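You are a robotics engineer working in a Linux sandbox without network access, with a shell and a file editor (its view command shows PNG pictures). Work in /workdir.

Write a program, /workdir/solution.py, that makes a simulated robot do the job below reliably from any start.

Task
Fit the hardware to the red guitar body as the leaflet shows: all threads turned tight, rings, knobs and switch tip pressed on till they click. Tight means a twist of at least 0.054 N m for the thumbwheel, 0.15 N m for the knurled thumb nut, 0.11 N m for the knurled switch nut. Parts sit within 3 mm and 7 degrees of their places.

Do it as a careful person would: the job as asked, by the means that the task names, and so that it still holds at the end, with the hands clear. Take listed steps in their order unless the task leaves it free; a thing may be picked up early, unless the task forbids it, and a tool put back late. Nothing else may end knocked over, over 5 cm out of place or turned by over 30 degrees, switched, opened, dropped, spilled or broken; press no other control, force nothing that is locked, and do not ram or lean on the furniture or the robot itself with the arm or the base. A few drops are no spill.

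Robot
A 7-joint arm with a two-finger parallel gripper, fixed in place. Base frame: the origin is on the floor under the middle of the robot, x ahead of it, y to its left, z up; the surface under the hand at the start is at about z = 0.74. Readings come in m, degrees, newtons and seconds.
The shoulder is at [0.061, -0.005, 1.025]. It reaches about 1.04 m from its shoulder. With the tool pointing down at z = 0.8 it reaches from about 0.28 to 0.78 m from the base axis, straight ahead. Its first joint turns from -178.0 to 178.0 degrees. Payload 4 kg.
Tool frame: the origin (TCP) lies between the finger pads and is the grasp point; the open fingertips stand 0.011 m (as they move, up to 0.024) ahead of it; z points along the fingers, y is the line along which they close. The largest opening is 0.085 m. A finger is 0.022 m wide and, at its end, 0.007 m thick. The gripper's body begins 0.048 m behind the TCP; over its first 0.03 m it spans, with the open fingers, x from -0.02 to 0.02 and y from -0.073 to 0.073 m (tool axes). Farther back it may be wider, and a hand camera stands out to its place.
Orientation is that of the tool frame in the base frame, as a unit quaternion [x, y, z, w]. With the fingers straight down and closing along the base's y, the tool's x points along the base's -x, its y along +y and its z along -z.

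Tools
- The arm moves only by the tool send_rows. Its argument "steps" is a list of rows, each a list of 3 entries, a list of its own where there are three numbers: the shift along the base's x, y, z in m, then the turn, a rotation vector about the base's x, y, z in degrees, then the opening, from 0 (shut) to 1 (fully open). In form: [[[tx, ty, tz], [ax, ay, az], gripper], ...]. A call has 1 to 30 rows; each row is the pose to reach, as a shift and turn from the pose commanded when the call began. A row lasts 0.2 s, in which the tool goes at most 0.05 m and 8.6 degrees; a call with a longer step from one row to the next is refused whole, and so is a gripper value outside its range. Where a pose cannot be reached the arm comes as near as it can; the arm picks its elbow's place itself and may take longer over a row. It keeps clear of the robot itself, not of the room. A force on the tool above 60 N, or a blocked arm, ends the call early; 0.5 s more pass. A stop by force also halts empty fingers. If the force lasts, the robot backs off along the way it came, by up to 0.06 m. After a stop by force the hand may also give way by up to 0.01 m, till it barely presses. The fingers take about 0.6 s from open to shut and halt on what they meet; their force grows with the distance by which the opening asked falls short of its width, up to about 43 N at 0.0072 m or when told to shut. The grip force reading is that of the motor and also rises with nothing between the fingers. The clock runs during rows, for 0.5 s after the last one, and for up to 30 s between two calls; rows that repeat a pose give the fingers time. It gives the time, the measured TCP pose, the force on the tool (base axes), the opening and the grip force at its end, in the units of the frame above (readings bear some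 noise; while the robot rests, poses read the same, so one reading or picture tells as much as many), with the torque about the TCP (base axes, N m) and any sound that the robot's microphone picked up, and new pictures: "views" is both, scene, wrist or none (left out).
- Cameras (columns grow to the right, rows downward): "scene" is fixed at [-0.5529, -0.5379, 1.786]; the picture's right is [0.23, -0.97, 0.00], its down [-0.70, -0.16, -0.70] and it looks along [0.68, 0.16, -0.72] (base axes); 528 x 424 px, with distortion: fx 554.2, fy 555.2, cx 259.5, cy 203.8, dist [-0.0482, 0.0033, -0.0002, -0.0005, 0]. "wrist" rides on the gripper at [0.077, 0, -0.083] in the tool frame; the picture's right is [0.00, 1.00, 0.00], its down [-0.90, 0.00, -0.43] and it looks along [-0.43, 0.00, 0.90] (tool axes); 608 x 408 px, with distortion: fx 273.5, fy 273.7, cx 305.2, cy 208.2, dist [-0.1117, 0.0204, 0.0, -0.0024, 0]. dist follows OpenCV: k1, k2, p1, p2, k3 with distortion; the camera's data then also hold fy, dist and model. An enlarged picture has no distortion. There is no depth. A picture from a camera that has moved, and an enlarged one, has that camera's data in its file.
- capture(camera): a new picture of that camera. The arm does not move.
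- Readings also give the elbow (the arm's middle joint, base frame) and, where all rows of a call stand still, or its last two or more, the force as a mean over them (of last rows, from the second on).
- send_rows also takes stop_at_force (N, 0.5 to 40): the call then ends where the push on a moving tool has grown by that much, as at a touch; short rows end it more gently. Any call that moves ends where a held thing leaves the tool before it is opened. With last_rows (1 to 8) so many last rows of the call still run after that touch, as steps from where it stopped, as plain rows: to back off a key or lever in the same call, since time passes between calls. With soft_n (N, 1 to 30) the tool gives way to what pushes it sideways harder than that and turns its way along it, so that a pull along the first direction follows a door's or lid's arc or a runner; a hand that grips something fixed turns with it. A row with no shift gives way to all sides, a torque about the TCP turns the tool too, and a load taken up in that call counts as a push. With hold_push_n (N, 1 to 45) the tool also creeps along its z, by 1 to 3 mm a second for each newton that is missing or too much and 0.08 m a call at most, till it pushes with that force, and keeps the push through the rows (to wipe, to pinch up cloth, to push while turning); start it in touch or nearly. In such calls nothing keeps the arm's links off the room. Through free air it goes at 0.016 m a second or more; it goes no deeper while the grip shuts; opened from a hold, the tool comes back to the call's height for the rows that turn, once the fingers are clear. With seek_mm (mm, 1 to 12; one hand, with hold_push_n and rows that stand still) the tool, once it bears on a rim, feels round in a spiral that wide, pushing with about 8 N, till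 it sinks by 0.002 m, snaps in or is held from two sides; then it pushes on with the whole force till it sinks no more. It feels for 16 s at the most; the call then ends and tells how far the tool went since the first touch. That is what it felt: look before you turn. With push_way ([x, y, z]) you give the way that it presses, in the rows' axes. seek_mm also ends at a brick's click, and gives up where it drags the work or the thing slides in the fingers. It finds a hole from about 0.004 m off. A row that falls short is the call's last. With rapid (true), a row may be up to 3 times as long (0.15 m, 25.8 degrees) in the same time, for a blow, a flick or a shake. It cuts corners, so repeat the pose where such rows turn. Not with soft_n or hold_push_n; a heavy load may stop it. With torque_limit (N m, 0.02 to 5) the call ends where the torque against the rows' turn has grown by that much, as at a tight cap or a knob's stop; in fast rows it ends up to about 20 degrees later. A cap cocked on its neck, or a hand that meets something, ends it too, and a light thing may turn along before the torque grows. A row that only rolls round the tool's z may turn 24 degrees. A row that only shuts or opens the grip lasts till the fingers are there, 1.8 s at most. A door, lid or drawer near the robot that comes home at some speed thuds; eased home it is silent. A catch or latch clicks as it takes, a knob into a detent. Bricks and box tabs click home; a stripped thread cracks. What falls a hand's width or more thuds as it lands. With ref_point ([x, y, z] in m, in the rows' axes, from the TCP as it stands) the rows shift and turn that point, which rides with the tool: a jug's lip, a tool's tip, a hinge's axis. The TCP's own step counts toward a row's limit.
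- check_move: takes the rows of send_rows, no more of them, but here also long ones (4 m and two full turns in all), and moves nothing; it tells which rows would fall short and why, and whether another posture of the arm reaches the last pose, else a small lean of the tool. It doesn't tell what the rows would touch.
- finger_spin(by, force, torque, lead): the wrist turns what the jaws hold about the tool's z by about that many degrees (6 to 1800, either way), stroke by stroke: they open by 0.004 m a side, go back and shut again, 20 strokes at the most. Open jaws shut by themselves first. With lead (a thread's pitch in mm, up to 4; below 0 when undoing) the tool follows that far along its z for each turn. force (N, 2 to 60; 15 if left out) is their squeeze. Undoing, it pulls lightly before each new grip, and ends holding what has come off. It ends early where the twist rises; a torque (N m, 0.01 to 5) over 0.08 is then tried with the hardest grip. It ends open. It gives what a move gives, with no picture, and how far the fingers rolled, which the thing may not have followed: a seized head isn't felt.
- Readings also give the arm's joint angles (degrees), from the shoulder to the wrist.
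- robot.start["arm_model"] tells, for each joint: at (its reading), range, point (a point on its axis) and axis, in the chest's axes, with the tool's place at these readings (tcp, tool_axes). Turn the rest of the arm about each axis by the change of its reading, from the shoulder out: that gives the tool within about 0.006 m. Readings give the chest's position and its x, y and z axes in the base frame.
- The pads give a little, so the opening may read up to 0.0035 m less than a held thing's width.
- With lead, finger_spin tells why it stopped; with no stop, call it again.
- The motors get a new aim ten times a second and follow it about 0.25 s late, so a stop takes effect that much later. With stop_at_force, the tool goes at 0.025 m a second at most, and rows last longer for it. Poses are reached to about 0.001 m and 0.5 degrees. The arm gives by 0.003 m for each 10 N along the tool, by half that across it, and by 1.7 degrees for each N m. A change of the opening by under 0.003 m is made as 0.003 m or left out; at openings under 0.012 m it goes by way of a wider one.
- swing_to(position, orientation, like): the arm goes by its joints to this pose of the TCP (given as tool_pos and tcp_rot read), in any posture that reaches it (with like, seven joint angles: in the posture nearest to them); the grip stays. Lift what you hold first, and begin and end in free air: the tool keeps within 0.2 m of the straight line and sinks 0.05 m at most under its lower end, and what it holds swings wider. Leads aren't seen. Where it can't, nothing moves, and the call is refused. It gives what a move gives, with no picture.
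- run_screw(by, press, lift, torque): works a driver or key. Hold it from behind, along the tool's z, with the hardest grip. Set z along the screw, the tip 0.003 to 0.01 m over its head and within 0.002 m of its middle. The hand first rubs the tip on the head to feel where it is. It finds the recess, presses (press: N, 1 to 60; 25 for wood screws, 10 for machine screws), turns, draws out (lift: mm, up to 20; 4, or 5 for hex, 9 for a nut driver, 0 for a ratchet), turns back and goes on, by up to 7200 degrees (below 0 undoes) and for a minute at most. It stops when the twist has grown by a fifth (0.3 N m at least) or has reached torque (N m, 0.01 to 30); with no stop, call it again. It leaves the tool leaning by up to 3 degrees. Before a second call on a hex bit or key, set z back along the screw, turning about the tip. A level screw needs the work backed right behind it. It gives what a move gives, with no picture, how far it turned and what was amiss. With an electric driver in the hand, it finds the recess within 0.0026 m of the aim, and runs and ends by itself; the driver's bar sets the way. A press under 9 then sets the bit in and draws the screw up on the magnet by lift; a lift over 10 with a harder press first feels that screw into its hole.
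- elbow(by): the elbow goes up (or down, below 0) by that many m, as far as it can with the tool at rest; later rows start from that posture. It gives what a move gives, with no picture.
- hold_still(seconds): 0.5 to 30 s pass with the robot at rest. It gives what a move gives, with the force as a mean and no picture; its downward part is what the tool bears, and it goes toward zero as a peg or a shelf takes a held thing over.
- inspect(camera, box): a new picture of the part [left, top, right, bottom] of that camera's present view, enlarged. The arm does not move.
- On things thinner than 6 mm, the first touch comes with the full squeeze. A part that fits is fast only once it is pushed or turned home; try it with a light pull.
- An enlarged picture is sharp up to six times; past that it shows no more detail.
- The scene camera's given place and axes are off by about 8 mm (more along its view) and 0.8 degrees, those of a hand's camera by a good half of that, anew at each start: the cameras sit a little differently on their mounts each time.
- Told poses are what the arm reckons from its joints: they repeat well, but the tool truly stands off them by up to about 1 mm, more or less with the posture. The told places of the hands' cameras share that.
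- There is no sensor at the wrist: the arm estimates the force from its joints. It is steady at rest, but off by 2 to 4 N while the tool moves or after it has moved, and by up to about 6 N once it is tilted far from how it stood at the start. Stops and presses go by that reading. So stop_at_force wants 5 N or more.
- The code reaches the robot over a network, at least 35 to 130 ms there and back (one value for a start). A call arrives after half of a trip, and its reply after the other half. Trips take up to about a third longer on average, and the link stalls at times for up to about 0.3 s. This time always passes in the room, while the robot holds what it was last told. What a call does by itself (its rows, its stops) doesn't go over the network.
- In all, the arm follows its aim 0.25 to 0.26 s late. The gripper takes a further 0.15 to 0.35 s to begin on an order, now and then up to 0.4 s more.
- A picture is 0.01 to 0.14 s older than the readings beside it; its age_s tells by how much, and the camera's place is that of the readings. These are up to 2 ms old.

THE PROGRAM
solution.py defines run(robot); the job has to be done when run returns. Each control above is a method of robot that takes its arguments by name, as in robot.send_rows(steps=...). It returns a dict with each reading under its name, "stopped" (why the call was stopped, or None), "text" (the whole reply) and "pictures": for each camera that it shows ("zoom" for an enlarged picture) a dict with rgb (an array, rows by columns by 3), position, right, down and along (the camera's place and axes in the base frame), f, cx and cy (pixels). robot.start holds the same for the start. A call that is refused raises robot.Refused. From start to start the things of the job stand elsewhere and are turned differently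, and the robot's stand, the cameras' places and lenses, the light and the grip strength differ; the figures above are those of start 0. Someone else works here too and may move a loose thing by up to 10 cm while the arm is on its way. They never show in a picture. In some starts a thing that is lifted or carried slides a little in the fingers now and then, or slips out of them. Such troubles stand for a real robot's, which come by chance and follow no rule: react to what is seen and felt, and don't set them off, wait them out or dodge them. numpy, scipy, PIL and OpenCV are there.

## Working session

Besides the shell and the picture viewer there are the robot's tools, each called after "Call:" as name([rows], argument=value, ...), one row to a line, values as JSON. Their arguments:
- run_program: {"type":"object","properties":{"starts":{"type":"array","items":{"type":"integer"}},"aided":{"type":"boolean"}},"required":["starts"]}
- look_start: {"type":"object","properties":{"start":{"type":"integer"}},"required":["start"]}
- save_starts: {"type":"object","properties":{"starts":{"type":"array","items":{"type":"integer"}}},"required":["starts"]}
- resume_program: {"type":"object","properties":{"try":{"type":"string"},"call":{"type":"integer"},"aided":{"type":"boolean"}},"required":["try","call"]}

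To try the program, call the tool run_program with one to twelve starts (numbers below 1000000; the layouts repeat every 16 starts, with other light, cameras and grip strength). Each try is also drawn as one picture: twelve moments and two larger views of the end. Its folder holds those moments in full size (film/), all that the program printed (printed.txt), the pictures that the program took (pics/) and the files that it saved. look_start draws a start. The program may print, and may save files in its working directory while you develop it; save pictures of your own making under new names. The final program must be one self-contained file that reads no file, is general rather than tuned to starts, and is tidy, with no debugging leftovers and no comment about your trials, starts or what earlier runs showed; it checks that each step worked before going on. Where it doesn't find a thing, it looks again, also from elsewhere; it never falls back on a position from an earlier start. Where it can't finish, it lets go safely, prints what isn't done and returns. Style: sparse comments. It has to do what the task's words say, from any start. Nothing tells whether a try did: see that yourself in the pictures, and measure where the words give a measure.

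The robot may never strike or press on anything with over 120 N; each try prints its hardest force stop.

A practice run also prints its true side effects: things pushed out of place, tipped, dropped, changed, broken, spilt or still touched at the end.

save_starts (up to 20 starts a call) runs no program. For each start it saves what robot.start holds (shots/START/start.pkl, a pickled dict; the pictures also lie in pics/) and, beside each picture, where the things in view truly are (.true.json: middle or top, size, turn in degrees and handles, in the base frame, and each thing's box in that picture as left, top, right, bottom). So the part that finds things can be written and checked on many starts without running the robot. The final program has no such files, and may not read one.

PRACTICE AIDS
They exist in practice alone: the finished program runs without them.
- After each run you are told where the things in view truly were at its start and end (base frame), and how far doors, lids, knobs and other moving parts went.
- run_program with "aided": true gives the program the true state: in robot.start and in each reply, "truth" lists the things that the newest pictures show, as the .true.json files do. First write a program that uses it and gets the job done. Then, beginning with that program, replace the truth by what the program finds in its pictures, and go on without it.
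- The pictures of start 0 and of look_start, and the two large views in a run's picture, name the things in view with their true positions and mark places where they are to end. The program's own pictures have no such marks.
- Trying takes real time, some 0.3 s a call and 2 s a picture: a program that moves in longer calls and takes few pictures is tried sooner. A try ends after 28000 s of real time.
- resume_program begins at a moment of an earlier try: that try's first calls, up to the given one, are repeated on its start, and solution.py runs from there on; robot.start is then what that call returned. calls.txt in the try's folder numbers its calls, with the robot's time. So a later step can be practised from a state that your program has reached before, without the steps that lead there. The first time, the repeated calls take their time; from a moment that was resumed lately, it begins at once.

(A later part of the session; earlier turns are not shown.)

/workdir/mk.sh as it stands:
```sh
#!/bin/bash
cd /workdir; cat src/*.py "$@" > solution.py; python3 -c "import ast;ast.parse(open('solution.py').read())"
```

```bash
cd /workdir && cat src/50_room.py src/60_hand.py src/70_grips.py
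```

```text
# ---------------------------------------------------------------- free room

def filled(corners, n=7):
    """Points on the surface of a box given by its eight corners."""
    w = np.c_[np.linspace(1, 0, n), np.linspace(0, 1, n)]
    points = np.einsum("ia,jb,kc,abcd->ijkd", w, w, w, corners.reshape(2, 2, 2, 3))
    shell = np.ones((n, n, n), bool)
    shell[1:-1, 1:-1, 1:-1] = False
    return points[shell]


HAND_BODY = np.vstack([filled(box(*limits) * MM) for limits in [
    ((-36, 36), (-45, 45), (-170, -85)), ((-42, 42), (-42, 42), (-330, -170)),
    ((38, 100), (-16, 16), (-127, -83)), ((38, 82), (-48, 48), (-167, -146)), ((-57, -34), (-20, 20), (-123, -83))]])


@lru_cache(None)
def hand_points(*openings):
    """Points on the fingers' ends, and on the rest of the hand, in the tool frame."""
    pieces = [[filled(piece) for piece in finger_boxes(opening)] for opening in openings]
    return np.vstack([p for each in pieces for p in each[:6]]), np.vstack(pieces[-1][6:] + [HAND_BODY])


LEAFLET_FOOT, LEAFLET_LEAN, LEAFLET_HEIGHT, WALL = 0.173, np.radians(30), 0.27, 0.382


class Relief:
    """The heights of all that stands on the table, on a millimetre grid along the body's axes."""
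    CORNER = np.array([-650, -400])

    def __init__(self, body, leaflet, parts):
        self.back, self.leaflet = inverse(body), leaflet
        self.z = np.full((900, 1300), TABLE_Z, np.float32)
        outline = np.int32(BODY_OUTLINE - self.CORNER)
        cv2.fillPoly(self.z, [outline], body[2, 3])
        cv2.polylines(self.z, [outline], True, body[2, 3], 9)
        for rim, _ in RIMS.values():
            cv2.fillPoly(self.z, [np.int32(np.round(rim - self.CORNER))], body[2, 3] - CAVITY_DEPTH * MM)
        for solid in sum(FITTINGS.values(), []):
            self.stand(carried(body, solid.corners))
        for part in parts:
            hole = carried(part.pose, RING.shape.marks[0][0]) if part.kind is RING else None
            for solid in part.kind.shape.solids:
                self.stand(carried(part.pose, solid.corners), hole)
        self.grown = {}

    def cells(self, points):
        return np.round(carried(self.back, points)[..., :2] / MM - self.CORNER).astype(np.int32)

    def stand(self, corners, hole=None):
        mask = cv2.fillConvexPoly(np.zeros(self.z.shape, np.uint8), cv2.convexHull(self.cells(corners)), 1)
        if hole is not None:
            cv2.fillConvexPoly(mask, cv2.convexHull(self.cells(hole)), 0)
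        np.maximum(self.z, np.float32(corners[:, 2].max()), out=self.z, where=mask > 0)

    def heights(self, points, margin):
        """The greatest height within margin (mm) of each point."""
        if margin not in self.grown:
            kernel = cv2.getStructuringElement(cv2.MORPH_ELLIPSE if margin < 10 else cv2.MORPH_RECT,
                                               (2 * margin + 1,) * 2)
            self.grown[margin] = cv2.dilate(self.z, kernel)
        cells = np.clip(self.cells(points), 0, np.array(self.z.shape[::-1]) - 1)
        return self.grown[margin][cells[..., 1], cells[..., 0]]

    def depth(self, points, margin):
        return (self.heights(points, margin) - points[:, 2]).max()

    def intrusion(self, tool, openings, margin=1):
        """By how much the tool would have to rise to be clear."""
        ends, others = hand_points(*(round(opening, 3) for opening in openings))
        return max(self.depth(carried(tool, ends), margin), self.depth(carried(tool, others), 2 * margin + 1) + 0.003)

    def gap(self, tool, opening, load=np.zeros((0, 3))):
        """How far the hand and its load keep from the leaflet and the wall behind it."""
        points = np.vstack(hand_points(round(opening, 3)) + (load,))
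        x, y, z = (carried(self.back @ tool, points) + UP * BODY_HEIGHT).T
        before = (LEAFLET_FOOT - y) * np.cos(LEAFLET_LEAN) + z * np.sin(LEAFLET_LEAN)
        board = np.max([self.leaflet[0] - x, x - self.leaflet[1], before, -before - 0.04, z - LEAFLET_HEIGHT], axis=0)
        return min(board.min(), WALL - y.max())


def leaflet_sides(views, table):
    """Where the leaflet's stand ends to the left and right, along the body."""
    sides = []
    for xs in (np.arange(-0.3, -0.16, MM), np.arange(0.27, 0.13, -MM)):
        field = mosaic_edges(views, carried(table, grid(xs, np.arange(0.19, 0.31, MM))))
        lines = np.flatnonzero(np.percentile(ndimage.maximum_filter1d(field.real, 3), 25, axis=0) > 0.6)
        sides.append(xs[lines[0] if len(lines) else 0])
    return sides

# ---------------------------------------------------------------- the arm

FULL_OPENING = 0.085
ARM_GIVE = 0.0003


class Hand:
    """Moves the tool and takes pictures with its camera."""

    def __init__(self, robot):
        self.robot, self.reply = robot, robot.start
        self.order = robot.start["grip_width"]
        self.mount = NOMINAL_MOUNT
        self.lens = robot.start["pictures"]["wrist"]
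        self.offsets = []
        self.clicked = False
        model = robot.start["arm_model"]
        shoulder, elbow, wrist = (np.array(model["point"][i]) for i in (1, 3, 5))
        self.shoulder = np.r_[model["point"][0][:2], shoulder[2]] + robot.start["chest position"]
        self.links = [np.linalg.norm(v) for v in (elbow - shoulder, wrist - elbow, model["tcp"] - wrist)]

    @property
    def pose(self):
        return frame(self.reply["tool_pos"], Rotation.from_quat(self.reply["tcp_rot"]).as_matrix())

    @property
    def width(self):
        return self.reply["grip_width"]

    def bearing(self, p):
        return heading(p - self.shoulder)

    def wrist(self, T):
        return T[:3, 3] - self.links[2] * T[:3, 2] - self.shoulder

    def joints(self, T):
        """Joint angles for a pose with the elbow up, or None where it is out of comfortable reach."""
        upper, fore, _ = self.links
        w = self.wrist(T)
        d = np.linalg.norm(w)
        if not 0.27 < d < upper + fore - 0.008 or np.hypot(w[0], w[1]) < 0.17:
            return None
        bend = np.degrees(np.arccos((d * d - upper ** 2 - fore ** 2) / (2 * upper * fore)))
        raised = np.degrees(np.arccos(w[2] / d) - np.arccos((d * d + upper ** 2 - fore ** 2) / (2 * d * upper)))
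        R = ((about(2, heading(w)) @ about(1, raised + bend)).T @ T @ about(2, 180))[:3, :3]
        roll, pitch, spin = heading(R[:, 2]), np.degrees(np.arccos(R[2, 2])), heading(R[2] * (-1, 1, 1))
        if abs(roll) > 130 or not 12 < pitch < 111 or abs(spin) > 155:
            return None
        return [heading(w), raised, 0.0, bend, -roll, pitch, -spin]

    def within_reach(self, T):
        """The pose, drawn toward the shoulder if need be."""
        w = self.wrist(T)
        room = np.sqrt(max((sum(self.links[:2]) - 0.007) ** 2 - w[2] ** 2, 0.01))
        excess = max(0.0, np.hypot(w[0], w[1]) - room)
        return frame(-excess * unit(w * (1, 1, 0))) @ T

    def ask(self, control, **arguments):
        try:
            self.reply = getattr(self.robot, control)(**arguments)
        except self.robot.Refused as refusal:
            raise Setback(f"the robot refused a move: {refusal}") from None
        self.clicked |= "snap" in str(self.reply.get("heard"))
        return self.reply["stopped"]

    def send(self, poses, openings=None, **options):
        now = self.pose
        grips = np.clip(np.divide(openings or [self.order] * len(poses), FULL_OPENING), 0, 1)
        rows = [[(T[:3, 3] - now[:3, 3]).tolist(), np.degrees(rotvec(T @ inverse(now))).tolist(), float(grip)]
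                for T, grip in zip(poses, grips)]
        return self.ask("send_rows", steps=rows, **options)

    def line(self, goal, step=0.03, rest=1, **options):
        """Goes straight to a nearby pose."""
        now = self.pose
        shift, turn = goal[:3, 3] - now[:3, 3], rotvec(goal @ inverse(now))
        n = int(min(30 - rest, 1 + max(np.linalg.norm(shift) / step, np.degrees(np.linalg.norm(turn)) / 8)))
        poses = [frame(now[:3, 3] + shift * s, rotation(turn * s) @ now[:3, :3]) for s in np.arange(1, n + 1) / n]
        return self.send(poses + poses[-1:] * rest, **options)

    def settle(self, goal):
        """Goes to a nearby pose and makes up for what the arm falls short of it."""
        self.line(goal, 0.01, rest=3)
        if apart(self.pose, goal) > 0.0002 or np.linalg.norm(rotvec(goal @ inverse(self.pose))) > 0.004:
            self.line(goal, rest=3)

    def unload(self):
        """Takes back what the arm has given under a push."""
        push = self.reply["wrist_force"][2]
        if push > 3.5:
            self.send([lifted(self.pose, (push - 1.5) * ARM_GIVE)] * 2)

    def lower(self, goal, force=7):
        """Creeps down to a pose till something is touched; tells how far above it the tool is."""
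        self.line(goal, 0.001, stop_at_force=force)
        self.unload()
        return self.pose[2, 3] - goal[2, 3]

    def push(self, force, **options):
        self.send([self.pose] * 10, hold_push_n=force, push_way=[0, 0, -1], **options)
        self.unload()

    def stroke(self, degrees, shut):
        """Grips, turns clockwise about the tool's axis, opens and turns back."""
        turns = [self.pose @ about(2, a) for a in np.linspace(0, degrees, 13)]
        there = turns + turns[-1:] * 2
        return self.send(there + turns[::-1], [shut] * len(there) + [self.order] * len(turns))

    def unwound(self, T):
        """Position, lean and yaw of a pose, the yaw counted the way the wrist can turn."""
        lean = arc(-UP, T[:3, 2])
        bearing = self.bearing(T[:3, 3])
        yaw = bearing + wrapped(heading(rotation(-lean) @ T[:3, 0]) - bearing)
        return np.r_[T[:3, 3], np.degrees(lean[:2]), yaw]

    def path(self, waypoints):
        """Poses a row apart from the first waypoint to the last."""
        states = [self.unwound(T) for T in waypoints]
        poses = [waypoints[0]]
        for a, b in zip(states, states[1:]):
            turn = np.linalg.norm(b[3:5] - a[3:5]) + abs(b[5] - a[5])
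            n = int(1 + max(np.linalg.norm(b[:3] - a[:3]) / 0.025, turn / 7.5))
            for s in np.linspace(a, b, n + 1)[1:]:
                lean = rotation(np.radians([s[3], s[4], 0]))
                poses.append(self.within_reach(frame(s[:3], lean @ pointing(s[:3], s[5])[:3, :3])))
        return poses[:-1] + waypoints[-1:]

    def follow(self, waypoints):
        """Goes through free air by way of the given poses."""
        poses = [self.pose]
        for T in waypoints:
            poses += self.path([poses[-1], T])[1:]
        for i in range(1, len(poses), 22):
            rows = poses[i:i + 22]
            if self.send(rows) or apart(self.pose, rows[-1]) > 0.015:
                raise Setback(f"the arm was held up on its way ({self.reply['stopped']})")

    def swing(self, T):
        """Goes to a pose by the joints, ending with the elbow up."""
        self.ask("swing_to", position=T[:3, 3].tolist(), like=[float(a) for a in self.joints(T)],
                 orientation=Rotation.from_matrix(T[:3, :3]).as_quat().tolist())

    def open(self, opening):
        self.order = opening
        self.send([self.pose] * 2)

    def wrap(self, picture):
        camera = told_pose(picture)
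        tool = camera @ inverse(NOMINAL_MOUNT)
        self.offsets.append(tool[:3, 3] - self.reply["tool_pos"])
        tool[:3, 3] = self.reply["tool_pos"] + (self.offsets[-1] - np.mean(self.offsets, 0)) / 2
        return View(picture, tool @ self.mount, tool, self.width)

    def zoom(self, centre, half):
        """The enlarged picture round a pixel of the hand camera."""
        size = np.array(self.lens["rgb"].shape[1::-1])
        half = np.clip(half, size / 12, size / 2)
        centre = np.clip(centre, half, size - half)
        corners = np.r_[centre - half, centre + half].round()
        return self.robot.inspect(camera="wrist", box=[int(c) for c in corners])["pictures"]["zoom"]

    def look(self, points):
        """A view that takes in the given points."""
        uv = View(self.lens, self.pose @ self.mount).project(np.asarray(points))
        return self.wrap(self.zoom((uv.min(0) + uv.max(0)) / 2, np.ptp(uv, axis=0) / 2))

    def aimed(self, target, distance, yaw, lean):
        """A pose whose camera faces the target, leaning or turned otherwise where the reach asks for it."""
        outward = wrapped(self.bearing(target) - yaw)
        changes = sorted(product(np.linspace(0, 1, 5), range(-30, 56, 5)), key=lambda c: abs(c[1]) + 30 * c[0])
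        for share, more in changes:
            T = pointing((0, 0, 0), yaw + share * outward, np.clip(lean + more, -25, 55))
            camera = T @ self.mount
            T[:3, 3] = target - distance * camera[:3, 2] - camera[:3, 3]
            if self.joints(T):
                return T
        raise Setback("the camera cannot be brought there")


# ---------------------------------------------------------------- grips

class Hold:
    """Two opposite faces to pinch (mm): their distance, top, and how far down the pads should and must reach."""

    def __init__(self, width, top, bite, least, way=None, at=(0, 0), final=True):
        self.width, self.top, self.bite, self.least = np.multiply([width, top, bite, least], MM)
        self.way, self.at, self.final = way, np.r_[at, 0] * MM, final


def spread_along(width, top, bite, least, offset):
    return [Hold(width, top, bite, least, 0, (0, y), final=False) for y in (0, -offset, offset)]


HOLDS = {
    WHEEL: [Hold(18, 5, 5.5, 2.8)],
    THUMB_NUT: [Hold(21, 10, 7.5, 4)],
    SWITCH_NUT: [Hold(19, 6.5, 5.5, 3.5)],
    WASHER: [Hold(36, 2, 3.5, 1.4)],
    KNOB: [Hold(25, 13, 10.5, 6)],
    TIP: [Hold(9.2, 13.6, 10, 7)],
    PAD: [Hold(37.5, 8, 6, 5, 0), Hold(69.5, 8, 6.5, 5, 90, final=False)] + spread_along(37.5, 8, 7, 5, 18),
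    PICKUP: [Hold(38, 21.5, 8.2, 7, 0), Hold(70, 21.5, 16, 8, 90, final=False)] + spread_along(38, 21.5, 16, 8, 15),
    RING: [Hold(48, 7, 5.5, 4.5, 0)] + spread_along(48, 7, 6, 3, 24)
    + [Hold(8.3, 7, 6, 3, 90, (0, y), final=False) for y in (-39.7, 39.7)],
    TAILPIECE: [Hold(18.4, 14.5, 12.5, 10, 0), Hold(58.2, 14.5, 6, 5, 90, final=False)]
    + spread_along(18.4, 14.5, 13, 9, 16),
    BRIDGE: [Hold(12, 10, 8, 5, 0)] + spread_along(12, 10, 9, 5, 24),
    GUARD: [Hold(45.5, 2.5, 3.6, 1.8, 80, (22, -0.8)), Hold(45.5, 2.5, 3.6, 1.8, 85, (0, 2), final=False),
            Hold(41, 2.5, 3.6, 1.8, 85, (-20, 4), final=False)],
}
LYING_TIP = [Hold(9.2, 9, 8.5, 7, 90, (1, 0)), Hold(9.2, 9, 8.5, 7, 90, (-1, 0), final=False),
             Hold(17, 9, 8.5, 7, 0, final=False)]
LEANS = (0, 10, 20, 30, 38, 46, 54, 60, 64, -15, -30)


Grip = namedtuple("Grip", "tool held width opening cost final")


def pinch(base, hold, yaw, lean, roll):
    """The tool pose that puts the pads' lowest corners as far down the hold as they should go."""
    T = pointing((0, 0, 0), yaw, lean)
    slope = np.tan(np.radians(abs(lean) + 0.01))
    side = np.copysign(1, lean)
    corner = carried(T, [-0.011 * side, 0, fingertip(hold.width)])
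    back = side * min(0.011 * np.cos(np.radians(lean)), 0.0015 * (1 / slope - slope))
    ahead = about(2, yaw)[:3, 0]
    T[:3, 3] = -corner - back * ahead
    return base @ frame(hold.at + UP * (hold.top - hold.bite), rotation(ahead * np.radians(roll))) @ T


def grips(part, relief, hand, awkward=False):
    """The ways to take hold of a part where it lies, the best first; awkward ones turn it as the jaws close."""
    lying = tilt_of(part.pose) > 60
    base = part.pose @ inverse(part.kind.lying) if lying else part.pose
    outward = hand.bearing(part.middle)
    found = []
    for hold in LYING_TIP if lying else HOLDS[part.kind]:
        skews = (0, -13, 13, -25, 25, -35, 35) if awkward and hold.way is not None else (0,)
        rolls = (0, -11, 11) if awkward and 0.005 < hold.top and hold.width < 0.03 else (0,)
        if hold.way is None:
            yaws = outward - heading(base[:3, 0]) + np.arange(-150, 151, 3 if awkward else 10)
        else:
            yaws = (hold.way + 90, hold.way - 90)
        for yaw, skew, lean, roll in product(yaws, skews, LEANS, rolls):
            span = hold.width / np.cos(np.radians(skew)) + 0.022 * np.tan(np.radians(abs(skew)))
            tool = pinch(base, hold, yaw + skew, lean, roll)
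            if (span > FULL_OPENING - 0.005 or tilt_of(tool) > 65 or abs(tool[2, 1]) > 0.3
                    or not hand.joints(lifted(tool, 0.01))):
                continue
            for gap, margin, penalty in ((0.011, 3, 0), (0.008, 2, 1), (0.005, 1, 3)):
                opening = min(span + gap, FULL_OPENING)
                rise = max(0.0, relief.intrusion(tool, (hold.width, opening), margin) + 0.0004)
                if hold.bite - rise >= hold.least and relief.gap(tool, opening) > (4 * margin - 2) * MM:
                    cost = (penalty + 2 * rise / hold.bite + tilt_of(tool) / 20 + 8 * abs(tool[2, 1]) + abs(skew) / 6
                            + abs(wrapped(heading(tool[:3, 0]) - outward)) / 120 + np.linalg.norm(hold.at) * 40)
                    held = inverse(lifted(pinch(base, hold, yaw, lean, 0), rise)) @ part.pose
                    final = hold.final and not (skew or roll) and (held[2, 2] < -0.78 if lying else not lean)
                    found.append(Grip(lifted(tool, rise), held, hold.width, opening, cost + 7 * (not final), final))
                    break
    if found or awkward:
        return sorted(found, key=lambda grip: grip.cost)
    return grips(part, relief, hand, awkward=True)
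```

```bash
cd /workdir && cat src/80_bench.py src/85_handling.py
```

```text
# ---------------------------------------------------------------- looking round and moving about

class Bench:
    """Knows where things are, and moves the hand among them."""

    def __init__(self, robot):
        self.robot, self.hand = robot, Hand(robot)
        self.body, self.leaflet = None, (-0.3, 0.27)
        self.loose, self.fitted, self.held = [], [], None
        self.grip = self.last_seen = None

    @property
    def table(self):
        return lifted(self.body, -BODY_HEIGHT)

    @property
    def load(self):
        return carried(self.held.pose, self.held.kind.corners) if self.held else np.zeros((0, 3))

    @property
    def known(self):
        return self.loose + self.fitted + ([self.held] if self.held else [])

    @property
    def missing(self):
        return [kind for kind in KINDS if sum(part.kind is kind for part in self.known) < kind.count]

    def relief(self, without=None):
        return Relief(self.body, self.leaflet, [part for part in self.loose + self.fitted if part is not without])

    def floor_under(self, part):
        heights = Relief(self.body, self.leaflet, self.fitted).heights(carried(part.pose, part.kind.corners), 0)
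        return float(np.percentile(heights, 60, method="lower"))

    def lost(self, part, why):
        """Forgets a part, to be looked for round where it was, and gives the setback to raise."""
        self.last_seen = self.hand.pose[:3, 3] if part is self.held else part.middle
        self.loose = [other for other in self.loose if other is not part]
        self.held = None
        return Setback(f"the {part.kind.name} {why}")

    def find_body(self):
        hand = self.hand
        scene = self.robot.start["pictures"]["scene"]
        _, body = rough_body(View(scene, told_pose(scene)))
        middle = carried(body, [-0.02, -0.03, 0])
        hand.swing(hand.aimed(middle, 0.42, hand.bearing(middle), 25.5))
        _, body = rough_body(hand.wrap(hand.zoom(np.zeros(2), np.full(2, np.inf))))
        views, poses = [], []
        for x, distance, yaw, lean in [(0, 0.26, 0, 10), (-0.09, 0.25, 80, 0), (0.09, 0.25, 80, 5),
                                       (-0.09, 0.25, -80, 5), (0.09, 0.25, -80, 0), (0, 0.21, 0, -5)]:
            hand.follow([hand.aimed(carried(body, [x, 0, 0]), distance, heading(body[:3, 1]) + yaw, lean)])
            margin = 0.012 if views else 0.03
            view = hand.look(carried(body, box([-0.065 - margin, 0.065 + margin], [-0.036 - margin, 0.036 + margin], [0])))
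            score, pose = locate_body(view, body)
            if not views:
                body = level(np.r_[pose[:2, 3], body[2, 3]], heading(pose[:3, 0]))
            views.append(view)
            poses.append(pose)
        hand.mount, self.body, error = calibrate(views, poses)

    def overlook(self, target, tiles, half):
        """Views of tiles of the table from a pose above them."""
        self.travel(target)
        return [self.hand.look(carried(self.table, box([x - half[0], x + half[0]], [y - half[1], y + half[1]], [0])))
                for x, y in tiles]

    def survey(self):
        """Finds the loose parts and their rests beside the body and in front of it."""
        self.hand.order = FULL_OPENING
        found, sides = [], []
        for x, y, lean in ((-0.345, 0.06, 25.5), (-0.015, -0.19, 12), (0.315, 0.06, 25.5)):
            above = self.hand.aimed(carried(self.table, [x, y, 0]), 0.42, heading(self.body[:3, 1]), lean)
            if y > 0:
                views = self.overlook(above, [(x, y + shift) for shift in (-0.18, 0, 0.18)], (0.15, 0.1))
                found += sightings(views, KINDS + RESTS, self.table @ frame([x, y, 0]), (0.13, 0.27))
                sides += views
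            else:
                views = self.overlook(above, [(x - 0.12, -0.16), (x + 0.12, -0.16)], (0.14, 0.09))
                found += sightings(views, KINDS + RESTS, self.table @ frame([x, -0.16, 0]), (0.21, 0.045))
        self.leaflet = leaflet_sides(sides, self.table)
        self.loose = sifted(found)

    def scan(self, x, y, yaw):
        """Looks for the missing parts round a place, on the table and on the body."""
        half = (0.125, 0.125)
        above = self.viewpoint(carried(self.table, [x, y, 0]), 0.36, yaw, 22)
        views = self.overlook(above, [(x, y - 0.06), (x, y + 0.06)], (0.14, 0.08))
        for view in views:
            view.screens = [(part.kind.shape, part.pose) for part in self.fitted]
        found = []
        for surface in [self.table] + [self.body] * bool(abs(x + 0.02) < 0.33):
            found += [part for part in sightings(views, self.missing, surface @ frame([x, y, 0]), half, 0.06)
                      if abs(self.floor_under(part) - surface[2, 3]) < 0.022]
        self.loose += sifted(found, self.known)

    def search(self, kind):
        """Looks where a part was last seen, then all over the table from several sides."""
        self.hand.order = FULL_OPENING
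        places = [(x, y) for y in (-0.09, 0.1) for x in (-0.36, -0.14, 0.08, 0.31)] + [(-0.36, 0.27), (0.31, 0.27)]
        if self.last_seen is not None:
            near = tuple(carried(inverse(self.body), self.last_seen)[:2])
            places = [near] + sorted(places, key=lambda place: np.hypot(*np.subtract(place, near)))
        for yaw, place in product((0, 70, -70), places):
            self.scan(*place, yaw)
            if kind not in self.missing:
                return
        raise Defeat(f"a {kind.name} is nowhere to be seen")

    def travel(self, goal):
        """Goes to a pose, low over what is in the way and round the leaflet."""
        hand, relief, load = self.hand, self.relief(), self.load
        opening = max(hand.order, hand.width)

        def detour(T):
            x, y, _ = carried(relief.back, T[:3, 3])
            side = min(0, self.leaflet[0] - 0.13 - x) if x < 0 else max(0, self.leaflet[1] + 0.13 - x)
            aside = frame(self.body[:3, 0] * side * (y > 0.15)) @ T
            return [aside, frame(-self.body[:3, 1] * max(0, y - 0.04)) @ aside]

        def raised(poses):
            need = np.array([max([relief.intrusion(T, [opening], 6)] + (
                [relief.depth(carried(T, load), 6)] if self.held else [])) + 0.008 for T in poses]).clip(0)
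            s = np.cumsum([0] + [np.linalg.norm((a - b)[:2, 3]) + 0.003 for a, b in zip(poses, poses[1:])])
            z = np.array([T[2, 3] for T in poses])
            slack = (np.abs(s[:, None] - s) - 0.02).clip(0) + 1.0 * (need == 0)
            rise = ((z + need - slack).max(1) - z).clip(0)
            return [hand.within_reach(lifted(T, h)) for T, h in zip(poses, rise)]
        start = hand.pose
        out, back = detour(start), detour(goal)
        wanted = min([0.015] + [relief.gap(T, opening, load) - 0.002 for T in (start, goal)])
        routes = []
        for way in ([], [out[1], back[1]], out + back[::-1]):
            poses = raised(hand.path([start] + way + [goal]))
            routes.append((min(wanted, *(relief.gap(T, opening, load) for T in poses)), poses))
            if routes[-1][0] >= wanted:
                break
        gap, poses = max(routes, key=lambda route: route[0])
        if gap < min(wanted, 0) - 0.003:
            raise Setback("there is no way round the leaflet")
        hand.follow(poses + [goal, goal])

    def view_of(self, pose, kind, margin=0.008):
        return self.hand.look(padded(carried(pose, kind.corners), margin))

    def viewpoint(self, target, distance, yaw, lean):
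        """A free pose from which to see the target."""
        relief, hand = self.relief(), self.hand
        for back, turn in product((0, 0.04, 0.09, 0.16), (0, -30, 30, -60, 60)):
            T = hand.aimed(target, distance + back, hand.bearing(target) + yaw + turn, lean)
            if relief.gap(T, hand.order) > 0.015 and relief.intrusion(T, [hand.order], 6) < -0.01:
                return T
        raise Setback("there is no room to look from")


# ---------------------------------------------------------------- picking up and setting down

class Handler(Bench):
    """Picks parts up and lays them down."""

    def watch(self, part):
        """Corrects a loose part's pose from a close look."""
        view = self.view_of(part.pose, part.kind)
        view.screens = [(other.kind.shape, other.pose) for other in self.fitted]
        part.views = part.views[-2:] + [view]
        pose = fit_part(part.views, part.kind, part.pose, self.floor_under(part), 0.06)
        if support([view], part.kind.shape, pose) < 0.5:
            raise self.lost(part, "is not where it was")
        part.pose = pose

    def approach(self, part):
        """Comes close to a part, looking on the way, till the best grip holds good."""
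        hand = self.hand
        part.views = []
        if part.kind in (WHEEL, WASHER):
            for yaw in (-60, 60):
                self.travel(self.viewpoint(part.middle, 0.2, yaw, -5))
                self.watch(part)
        for looks in range(5):
            grip = next(iter(grips(part, self.relief(part), hand)), None)
            if grip is None:
                raise self.lost(part, "cannot be gripped where it seems to lie")
            start = grip.tool @ frame(-0.045 * UP)
            if looks and apart(start, hand.pose) < 0.008 and np.linalg.norm(rotvec(start @ inverse(hand.pose))) < 0.2:
                break
            hand.order = grip.opening
            self.travel(hand.within_reach(start))
            self.watch(part)
        return grip

    def grasp(self, part, grip):
        hand = self.hand
        hand.order = grip.opening
        hand.line(grip.tool @ frame(-0.028 * UP), rest=2)
        hand.line(grip.tool, 0.003, stop_at_force=8)
        if apart(hand.pose, grip.tool) > 0.0025:
            hand.line(hand.pose @ frame(-0.04 * UP))
            raise self.lost(part, "has something in the fingers' way")
        if apart(hand.pose, grip.tool) > 0.0005:
            hand.line(grip.tool, 0.001, rest=2, stop_at_force=8)
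        hand.open(max(0.0, grip.width - 0.009))
        if not -0.004 < hand.width - grip.width < 0.003:
            self.let_go(0.012)
            raise self.lost(part, "was not gripped")
        self.loose.remove(part)
        part.pose = inverse(hand.pose) @ grip.tool @ grip.held
        self.held, self.grip = part, grip
        hand.line(hand.within_reach(lifted(hand.pose, 0.016)), 0.006)
        self.feel_hold()

    def feel_hold(self):
        if self.held and self.hand.width < min(self.hand.order + 0.002, self.grip.width - 0.004):
            raise self.lost(self.held, "has slipped out of the fingers")

    def check_hold(self):
        """Measures how the part sits between the fingers; a small shift is likelier than a slip."""
        self.feel_hold()
        part, shape = self.held, self.held.kind.shape
        view = self.view_of(self.hand.pose @ part.pose, part.kind, 0.006)
        axes = frame(UP * part.kind.height / 2, part.pose[:3, :3].T)
        before = view.tool @ part.pose
        still, slid = (refine([view], shape, before, spread, axes)
                       for spread in ((0.5, 0.3, 0.01, 0.01, 0.01, 0.5), (2, 0.3, 2, 2, 6, 2)))
        scores = [support([view], shape, fit) for fit in (still, slid)]
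        if max(scores) < 0.5:
            self.grip = self.grip._replace(final=False)
            raise Setback(f"the {part.kind.name} sits askew in the fingers")
        margin = 0.12 if apart(still, before) < 0.0009 else -0.02
        part.pose = inverse(view.tool) @ (slid if scores[1] > scores[0] + margin else still)

    def let_go(self, gap=0.008, back=0.03):
        hand = self.hand
        self.held = None
        hand.open(min(hand.width + gap, FULL_OPENING))
        hand.line(hand.within_reach(hand.pose @ frame(-back * UP)), 0.01)

    def strain(self, relief, tool, gap):
        """How awkward it is to let go at a pose, and by how much the fingers must stay above it."""
        hand = self.hand
        joints = hand.joints(lifted(tool, 0.035)) and hand.joints(tool)
        if not joints or relief.gap(tool, hand.width + gap, self.load) < 0.01:
            return np.inf, 0.0
        rise = max(0.0, relief.intrusion(tool, (hand.width, hand.width + gap), 2))
        return rise / 0.002 + abs(joints[6]) / 70 + abs(joints[4]) / 90, rise

    def resting_places(self):
        """Poses on the body's free top for the held part, the easiest first."""
        part, relief, places = self.held, self.relief(), []
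        for at, yaw in product(FREE_PATCHES, range(0, 360, 15)):
            pose = self.body @ level(np.r_[at, 0] * MM, yaw) @ part.kind.lying
            rim = carried(pose, part.kind.corners * (1.1, 1.1, 1))
            if np.abs(np.r_[relief.heights(rim, 0), relief.heights(rim, 4)] - self.body[2, 3]).max() < MM:
                cost, rise = self.strain(relief, pose @ inverse(part.pose), 0.012)
                if cost < np.inf and rise < 0.005:
                    places.append((cost, pose, rise))
        return [place[1:] for place in sorted(places, key=lambda place: place[0])]

    def set_aside(self):
        """Lays the held part on the body where it can be taken in a better grip."""
        hand, relief, part = self.hand, self.relief(), self.held
        places = self.resting_places()
        if not places:
            raise Setback(f"there is no place to lay the {part.kind.name} down")
        pose, rise = next((place for place in places if any(
            grip.final and grip.cost < 6 for grip in grips(Part(part.kind, place[0]), relief, hand))), places[0])
        tool = pose @ inverse(part.pose)
        self.travel(lifted(tool, rise + 0.012))
        self.feel_hold()
        hand.lower(lifted(tool, rise - 0.001))
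        self.let_go(0.01)
        part.pose = pose
        self.loose.append(part)
```

```bash
cd /workdir && cat src/87_fitting.py dev/devtools.py dev/e10.py dev/mkres.py dev/sub.py dev/off.py dev/v3.py
```

```text
# ---------------------------------------------------------------- the job

Thread = namedtuple("Thread", "pitch turns floor torque")


class Job:
    """A part's place on the body, with the heights (mm) of its foot when seated and of the fitting's top."""

    def __init__(self, name, kind, at, seat, entry, thread=None, press=False):
        self.name, self.kind, self.at, self.thread, self.press = name, kind, at, thread, press
        self.seat, self.depth = level(np.r_[at, seat] * MM), (entry - seat) * MM


JOBS = ([Job("thumbwheel", WHEEL, at, 3.1, 19.1, Thread(0.7, 3, 0, 0.14)) for at in POSTS]
        + [Job("switch washer", WASHER, SWITCH, 0, 21), Job("tailpiece", TAILPIECE, (-133, 0), 2.1, 21.1),
           Job("switch nut", SWITCH_NUT, SWITCH, 2, 21, Thread(1.0, 6, 2, 0.2))]
        + [Job("thumb nut", THUMB_NUT, at, 10, 21.1, Thread(1.25, 6, 17, 0.25)) for at in STUDS]
        + [Job("pad", PAD, at, -20, 0) for at in CAVITIES]
        + [Job(f"{colour} pickup", PICKUP, at, -12, 0) for colour, at in zip(("black", "silver"), CAVITIES)]
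        + [Job("ring", RING, at, 0, 10, press=True) for at in CAVITIES]
        + [Job("pickguard", GUARD, (48.8, -73.3), 7, 13.2), Job("bridge", BRIDGE, (-89, 0), 8.1, 19.1),
           Job("switch tip", TIP, SWITCH, 12, 21, press=True)]
        + [Job(f"{colour} knob", KNOB, at, 2.3, 12.2, press=True)
           for colour, at in zip(("black", "black", "gold", "gold"), POTS)])
STROKE = 280


class Fitter(Handler):
    """Fits the parts one by one."""
    begun = None

    def choose(self, job):
        """The easiest part to take among those that suit; the dark ones of a kind are fitted first."""
        while job.kind in self.missing:
            self.search(job.kind)
        wanted = sum(other.name == job.name for other in JOBS[len(self.fitted):])
        parts = sorted((part for part in self.loose if part.kind is job.kind), key=lambda part: part.colour[0])
        return min(parts[:wanted], key=lambda p: min([g.cost for g in grips(p, self.relief(p), self.hand)] + [99]))

    def fetch(self, job):
        """Ends with a suitable part in a grip in which it can be fitted."""
        for _ in range(4):
            if not self.held:
                part = self.choose(job)
                self.grasp(part, self.approach(part))
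            if self.grip.final:
                return
            self.set_aside()
        raise Setback(f"the {job.name} cannot be taken upright")

    def sight_body(self, at):
        """The body's pose as the fittings near a place show it from here."""
        def near(p):
            return np.hypot(*np.subtract(p, at)) < 60
        solids = sum((FITTINGS[place] for place in FITTINGS if near(place)), [])
        solids += [Solid(circle(job.kind.width / MM, *job.at), *(job.seat[2, 3] + np.r_[0, job.kind.height]) / MM)
                   for job in JOBS[:len(self.fitted)] if job.thread and near(job.at)]
        shape = Shape(solids, [rim for place, rim in RIMS.items() if near(place)])
        points = np.vstack([solid.corners for solid in shape.solids] + [p for p, _ in shape.marks])
        view = self.hand.look(carried(self.body, padded(points, 0.006)))
        view.screens = [(part.kind.shape, part.pose) for part in self.fitted] + [
            (self.held.kind.shape, view.tool @ self.held.pose)]
        body = refine([view], shape, self.body, (0.6, 0.6, 0.01, 0.01, 0.01, 0.01), frame(np.r_[at, 0] * MM))
        return body if support([view], shape, body) > 0.45 else self.body

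    def insert(self, job):
        """Lowers the held part onto its fitting as far as it or the fingers will go; gives its seat."""
        hand, relief, part = self.hand, self.relief(), self.held

        def tool(body, turn, height=0.0):
            return lifted(body @ job.seat @ about(2, turn) @ inverse(part.pose), height)
        cost, turn = min((self.strain(relief, tool(self.body, turn), 0.008)[0], turn)
                         for turn in range(0, 360, 10 if job.kind is TIP else job.kind.period or 10))
        if cost == np.inf:
            self.grip = self.grip._replace(final=False)
            raise Setback(f"the {job.name} cannot be brought to its place in this grip")
        above = tool(self.body, turn, job.depth + 0.014)
        aside = (-0.02, 0, 0) if job.kind.radius < 0.015 else (-0.03, job.kind.width / 2 + 0.018, 0)
        self.travel(frame(carried(level((0, 0, 0), heading(above[:3, 0])), aside)) @ above)
        self.check_hold()
        body = self.sight_body(job.at)
        hand.line(tool(body, turn, job.depth + 0.014))
        hand.settle(tool(body, turn, job.depth + 0.002))
        rise = max(-0.001, relief.intrusion(tool(body, turn), (hand.width, hand.width + 0.006)) + 0.0008)
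        play = job.thread.pitch * job.thread.turns * MM if job.thread else 0.0015 * job.press
        enough = min(max(rise, play) + 0.002, job.depth - 0.001)
        hand.clicked = False
        height = rise + hand.lower(tool(body, turn, rise))
        for _ in range(3):
            if height > enough and job.kind is not PAD:
                hand.push(9, seek_mm=3)
                height = rise + hand.pose[2, 3] - tool(body, turn, rise)[2, 3]
        self.feel_hold()
        if height > enough and job.kind is not PAD:
            hand.line(tool(body, turn, job.depth + 0.01), 0.005)
            raise Setback(f"the {job.name} did not go on")
        return body @ job.seat @ about(2, turn)

    def tighten(self, job, seat):
        """Runs a nut down its thread with the fingertips just clear of what lies round it, and turns it tight."""
        hand, thread = self.hand, job.thread
        hand.order = job.kind.width + 0.007
        floor = np.r_[seat[:2, 3], self.body[2, 3] + thread.floor * MM + fingertip(hand.order)]
        across = min((heading(self.body[:3, 0]) + a for a in (0, 180)),
                     key=lambda yaw: abs(wrapped(yaw - hand.bearing(floor) - 90)))
        hand.follow([pointing(floor + UP * 0.016, across)])
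        hand.settle(pointing(floor + UP * 0.003, across))
        if hand.lower(pointing(floor - UP * 0.005, across)) > 0.0065:
            raise Setback(f"something lies beside the {job.name}")
        floor[2] = hand.pose[2, 3] + fingertip(job.kind.width) - fingertip(hand.order)
        yaw = across + STROKE / 2 - hand.reply["joint angles"][6]
        clear = floor + UP * (thread.pitch * STROKE / 360 + 0.5) * MM
        hand.line(pointing(clear, across))
        hand.settle(pointing(clear, yaw))
        for _ in range((360 * thread.turns - 100) // STROKE):
            if hand.stroke(STROKE, job.kind.width - 0.003):
                break
        tight = 0
        for _ in range(8):
            hand.order = job.kind.width + 0.007
            hand.settle(pointing(floor + UP * 0.0008, heading(hand.pose[:3, 0])))
            stop = hand.ask("finger_spin", by=360, force=15, torque=thread.torque, lead=0.05)
            tight = tight + 1 if "rose to the torque" in str(stop) else 0
            if tight >= 2 and hand.reply["fingers rolled"] < 120:
                break
        hand.order = job.kind.width + 0.007
        hand.line(lifted(hand.pose, 0.035), 0.01)
        hand.ask("elbow", by=0.2)
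        if not tight:
            raise Setback(f"the {job.name} does not come tight")

    def press_on(self):
        for force in (25, 38):
            if not self.hand.clicked:
                self.hand.lower(lifted(self.hand.pose, -(force + 10) * ARM_GIVE - 0.004), force)
        if not self.hand.clicked:
            self.hand.push(45)

    def press(self, job, seat):
        """Presses a part home with the fingertips."""
        hand = self.hand
        hand.order = 0.041 * (job.kind is RING)
        tool = pointing(carried(seat, UP * job.kind.height) + UP * fingertip(hand.order), heading(self.body[:3, 1]))
        self.travel(lifted(tool, 0.025))
        hand.settle(lifted(tool, 0.012))
        hand.lower(lifted(tool, -0.002))
        self.press_on()
        hand.line(lifted(tool, 0.035), 0.01)
        if not hand.clicked:
            raise Setback(f"the {job.name} did not click")

    def sits(self, job, seat, leeway):
        """Whether the part is seen on its seat, or at most leeway above it."""
        view = self.view_of(seat, job.kind, 0.012)
        view.screens = [(part.kind.shape, part.pose) for part in self.fitted] + [(CAVITY_WALLS, self.body)]
        pose = refine([view], job.kind.shape, lifted(seat, leeway / 2), (0.4, 0.4, 2.5, 1, 1, 0.5))
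        x, y, z = carried(inverse(seat), pose[:3, 3])
        return (support([view], job.kind.shape, pose) > 0.5 and np.hypot(x, y) < 0.0025
                and -0.003 < z < leeway + 0.0025 and tilt_of(pose) < 5)

    def fit(self, job):
        hand = self.hand
        if self.begun is None:
            self.fetch(job)
            self.begun = self.insert(job)
            if job.press and tilt_of(hand.pose) < 10:
                self.press_on()
            self.let_go(0.007)
        seat = self.begun
        if job.thread:
            self.tighten(job, seat)
        elif job.press and not hand.clicked and self.sits(job, seat, 0.005):
            self.press(job, seat)
        self.begun = None
        if not self.sits(job, seat, 0):
            raise self.lost(Part(job.kind, seat), "is not seen in its place")
        self.fitted.append(Part(job.kind, seat))

    def recover(self):
        """Comes free after a setback."""
        hand = self.hand
        hand.unload()
        try:
            self.feel_hold()
        except Setback as setback:
            print(f"Setback: {setback}.")
        hand.line(hand.within_reach(lifted(hand.pose, 0.01 if self.held else 0.03)), 0.01)

    def complete(self, job):
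        for _ in range(8):
            try:
                return self.fit(job)
            except Setback as setback:
                print(f"Setback: {setback}.")
                self.recover()
        raise Defeat(f"the {job.name} could not be fitted")

import pickle, time as _time, traceback as _tb, sys as _sys
LOG=[];VERBOSE=[1];CALLS=[0];FITS=[]
np.set_printoptions(precision=1,suppress=True,linewidth=200)
def keep(tag, view, **k):
    LOG.append(dict(tag=tag,call=CALLS[0],pic=dict(rgb=view.rgb,f=view.f,cx=view.centre[0],cy=view.centre[1],dist=view.k),camera=view.camera,tool=view.tool,opening=view.opening,**k))
def dump(**k):
    pickle.dump(dict(log=LOG,**k),open('log.pkl','wb'))
KNOWN={'clock','tool_pos','tcp_rot','wrist_force','torque','grip_width','grip_force','joint angles','elbow','chest position','chest axes','stopped','text','pictures','truth','arm_model'}
class Traced:
    def __init__(s,r):
        s.r=r;s.start=r.start;s.Refused=r.Refused;s.bench=None
        if 'STATE' in globals():
            s.start=dict(r.start);s.start['arm_model']=STATE['arm_model'];CALLS[0]=STATE['call']
            s.start['pictures']=dict(wrist=dict(STATE['lens'],rgb=np.zeros((408,608,3),np.uint8)))
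            if 'tool_pos' not in s.start: s.start.update(STATE['reply'])
    def __getattr__(s,n):
        f=getattr(s.r,n)
        def g(**k):
            r=f(**k);CALLS[0]+=1
            x={a:v for a,v in r.items() if a not in KNOWN and not a.startswith(('joints allow','stopped in','mean f'))}
            if n!='inspect' and (VERBOSE[0]>1 or VERBOSE[0] and (r.get('stopped') or x or n not in('send_rows','swing_to') or len(k)>1 and n=='send_rows')):
                b=s.bench.body if s.bench and s.bench.body is not None else np.eye(4)
                print(f"   #{CALLS[0]} {n[:4]} {' '.join(f'{a[:6]}={v}' for a,v in k.items() if a not in('steps','push_way','position','like','orientation'))} p{carried(inverse(b),r['tool_pos'])*1e3} F{np.array(r['wrist_force'])} w{r['grip_width']*1e3:.1f} j7={r['joint angles'][6]:.0f}",(r['stopped'] or '').replace('stopped in ','').replace('the force on the tool changed by as much as was asked','touch').split(';')[0][:70],x or '')
            return r
        return g
def rel(b,P):
    Q=inverse(b)@P;return f"{Q[:3,3]*1e3} rot{np.degrees(rotvec(Q))}"
def state(f):
    return dict(call=CALLS[0],arm_model=f.robot.start['arm_model'],lens={k:v for k,v in f.hand.lens.items() if k!='rgb'},reply={k:v for k,v in f.hand.reply.items() if k not in('pictures','truth')},body=f.body,mount=f.hand.mount,leaflet=f.leaflet,order=f.hand.order,offsets=f.hand.offsets,
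      parts={g:[(p.kind.name,p.pose,getattr(p,'colour',None),getattr(p,'score',1)) for p in L if p] for g,L in(('loose',f.loose),('fitted',f.fitted),('held',[f.held]))})
def restore(f,S):
    K={k.name:k for k in KINDS+RESTS}
    f.body,f.hand.mount,f.leaflet,f.hand.order,f.hand.offsets=S['body'],S['mount'],S['leaflet'],S['order'],S['offsets']
    def mk(n,P,c,s):
        p=Part(K[n],P,[]);p.colour,p.score=c,s;return p
    f.loose,f.fitted,held=([mk(*a) for a in S['parts'][g]] for g in('loose','fitted','held'));f.held=held[0] if held else None
def mark(f,name):
    pickle.dump(state(f),open(f'state_{CALLS[0]}.pkl','wb'));print(f'== {name} at call {CALLS[0]} t={f.hand.reply["clock"]:.0f}')
_look=Hand.look
def _l(s,p):
    v=_look(s,p);keep('look',v,by=_sys._getframe(2).f_code.co_name);return v
Hand.look=_l
_support=support
def support(views,shape,pose):
    r=_support(views,shape,pose);FITS.append((r,pose));del FITS[:-4];return r
def _wrap(name,show,before=lambda s,a:None):
    g=getattr(Fitter,name)
    def h(s,*a,**k):
        b=before(s,a)
        try: r=g(s,*a,**k)
        except Setback:
            print(f' [{CALLS[0]}] {name} FAILED sup',[round(float(x),2) for x,_ in FITS[-2:]]);raise
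        print(f' [{CALLS[0]}] {name}',show(s,a,r,b));return r
    setattr(Fitter,name,h)
_wrap('watch',lambda s,a,r,b:f"{rel(s.table,a[0].pose)} sup {FITS[-1][0]:.2f}")
_wrap('approach',lambda s,a,r,b:f"{a[0].kind.name} final={r.final} cost={r.cost:.1f} tilt={tilt_of(r.tool):.0f} width={r.width*1e3:.0f} open={r.opening*1e3:.0f} held={r.held[:3,3]*1e3}")
_wrap('grasp',lambda s,a,r,b:f"w={s.hand.width*1e3:.1f} g={s.hand.reply['grip_force']:.0f}")
_wrap('set_aside',lambda s,a,r,b:rel(s.body,s.loose[-1].pose))
_wrap('scan',lambda s,a,r,b:f"{np.array(a)*[1e3,1e3,1]} found {[(p.kind.name,rel(s.table,p.pose),round(float(p.score),2)) for p in s.loose[b:]]}",lambda s,a:len(s.loose))
_wrap('sight_body',lambda s,a,r,b:f"{(carried(inverse(s.body)@FITS[-1][1],np.r_[a[0],0]*MM)*1e3-np.r_[a[0],0])[:2]} sup {FITS[-1][0]:.2f}")
_wrap('check_hold',lambda s,a,r,b:f"shift {(s.held.pose-b)[:3,3]*1e3} rot {np.degrees(rotvec(s.held.pose@inverse(b)))} sup {FITS[-2][0]:.2f} {FITS[-1][0]:.2f} w={s.hand.width*1e3:.1f}",lambda s,a:s.held.pose.copy())
_wrap('insert',lambda s,a,r,b:'foot '+rel(r,s.hand.pose@s.held.pose))
_wrap('sits',lambda s,a,r,b:f"{r} {rel(a[1],FITS[-1][1])} sup {FITS[-1][0]:.2f}")
def run(robot):
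    R=Traced(robot);f=Fitter(R);R.bench=f;hand=f.hand
    try:
        if 'STATE' in globals(): restore(f,STATE)
        else:
            f.find_body();f.survey();print([(p.kind.name,round(float(p.score),2)) for p in f.loose],f.leaflet,'MISSING',[k.name for k in f.missing]);mark(f,'surveyed')
        for job in JOBS[len(f.fitted):]:
            print('=====',job.name,job.at)
            f.complete(job);mark(f,'done')
        for x in (-.11,.06):
            hand.order=.085;f.travel(hand.aimed(carried(f.body,[x,0,0]),.3,heading(f.body[:3,1]),15));hand.look(carried(f.body,box([x-.1,x+.1],[-.13,.13],[0])))
    except Exception: _tb.print_exc(file=_sys.stdout)
    dump()
    print(' '*3000);print('FITTED',len(f.fitted))
# usage: mkres.py rundir call exp.py  -> solution.py with STATE embedded
import sys,base64,subprocess
d,c,e=sys.argv[1:4]
b=base64.b64encode(open(f'/workdir/runs/{d}/state_{c}.pkl','rb').read()).decode()
open('/workdir/dev/_state.py','w').write(f"import base64\nSTATE=pickle.loads(base64.b64decode('{b}'))\n")
subprocess.run(['/workdir/mk.sh','dev/devtools.py','dev/_state.py',e])
def sub(p,*pairs):
    s=open('/workdir/'+p).read()
    for a,b in pairs:
        assert a in s,(p,a);s=s.replace(a,b)
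    open('/workdir/'+p,'w').write(s)
def between(p,a,b,new):
    s=open('/workdir/'+p).read();i=s.index(a);j=s.index(b,i) if b else len(s)
    open('/workdir/'+p,'w').write(s[:i]+new+s[j:])
import glob,pickle,time,sys,os
exec(''.join(open(f).read() for f in sorted(glob.glob('/workdir/src/*.py'))))
np.set_printoptions(precision=2,suppress=True,linewidth=170)
def loadrun(d):
    D=pickle.load(open(d+'/log.pkl','rb'))
    for e in D['log']:
        e['view']=View(e['pic'],e['camera'],e['tool'],e['opening'])
    return D
def survey_dir(s): return sorted(glob.glob(f'/workdir/runs/0[01][890]_start{s}'))[-1]
def sheet(ims,cols,out,sc=1):
    H=max(i.shape[0] for i in ims);W=max(i.shape[1] for i in ims);rows=(len(ims)+cols-1)//cols
    o=np.zeros((H*rows,W*cols,3),np.uint8)
    for k,i in enumerate(ims): o[k//cols*H:k//cols*H+i.shape[0],k%cols*W:k%cols*W+i.shape[1]]=np.clip(i,0,255)
    if sc!=1: o=cv2.resize(o,None,fx=sc,fy=sc,interpolation=cv2.INTER_AREA)
    cv2.imwrite(out,o[:,:,::-1])
def overlay(view,items,colour=(0,255,0)):
    im=np.ascontiguousarray(view.rgb).copy()
    for shape,pose in items:
        p,_=shape.edges(carried(inverse(pose),view.camera[:3,3]));uv=view.project(carried(pose,p))
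        for u in uv[view.shows(uv)]: cv2.circle(im,tuple(int(a) for a in np.round(u*16)),10,colour,-1,cv2.LINE_AA,4)
    return im
exec(open('/workdir/dev/off.py').read())
D=loadrun('/workdir/runs/019_start9');S=pickle.load(open('/workdir/runs/019_start9/state_552.pkl','rb'));body=S['body']
L={e['call']:e['view'] for e in D['log']}
shape=Shape(sum(FITTINGS.values(),[]),RIMS.values())
ims=[overlay(L[c],[(shape,body)]) if o else L[c].rgb for c,o in((250,0),(369,1),(435,1),(434,0),(504,0),(505,1),(375,0),(441,0),(248,0))]
sheet(ims,3,'/workdir/v/a.png',.85)
```

```bash
cd /workdir && ./mk.sh dev/devtools.py dev/e10.py && nproc && df -h /workdir | tail -1
```

```text
2
/dev/vda        252G  2.3G   79G   3% /
```

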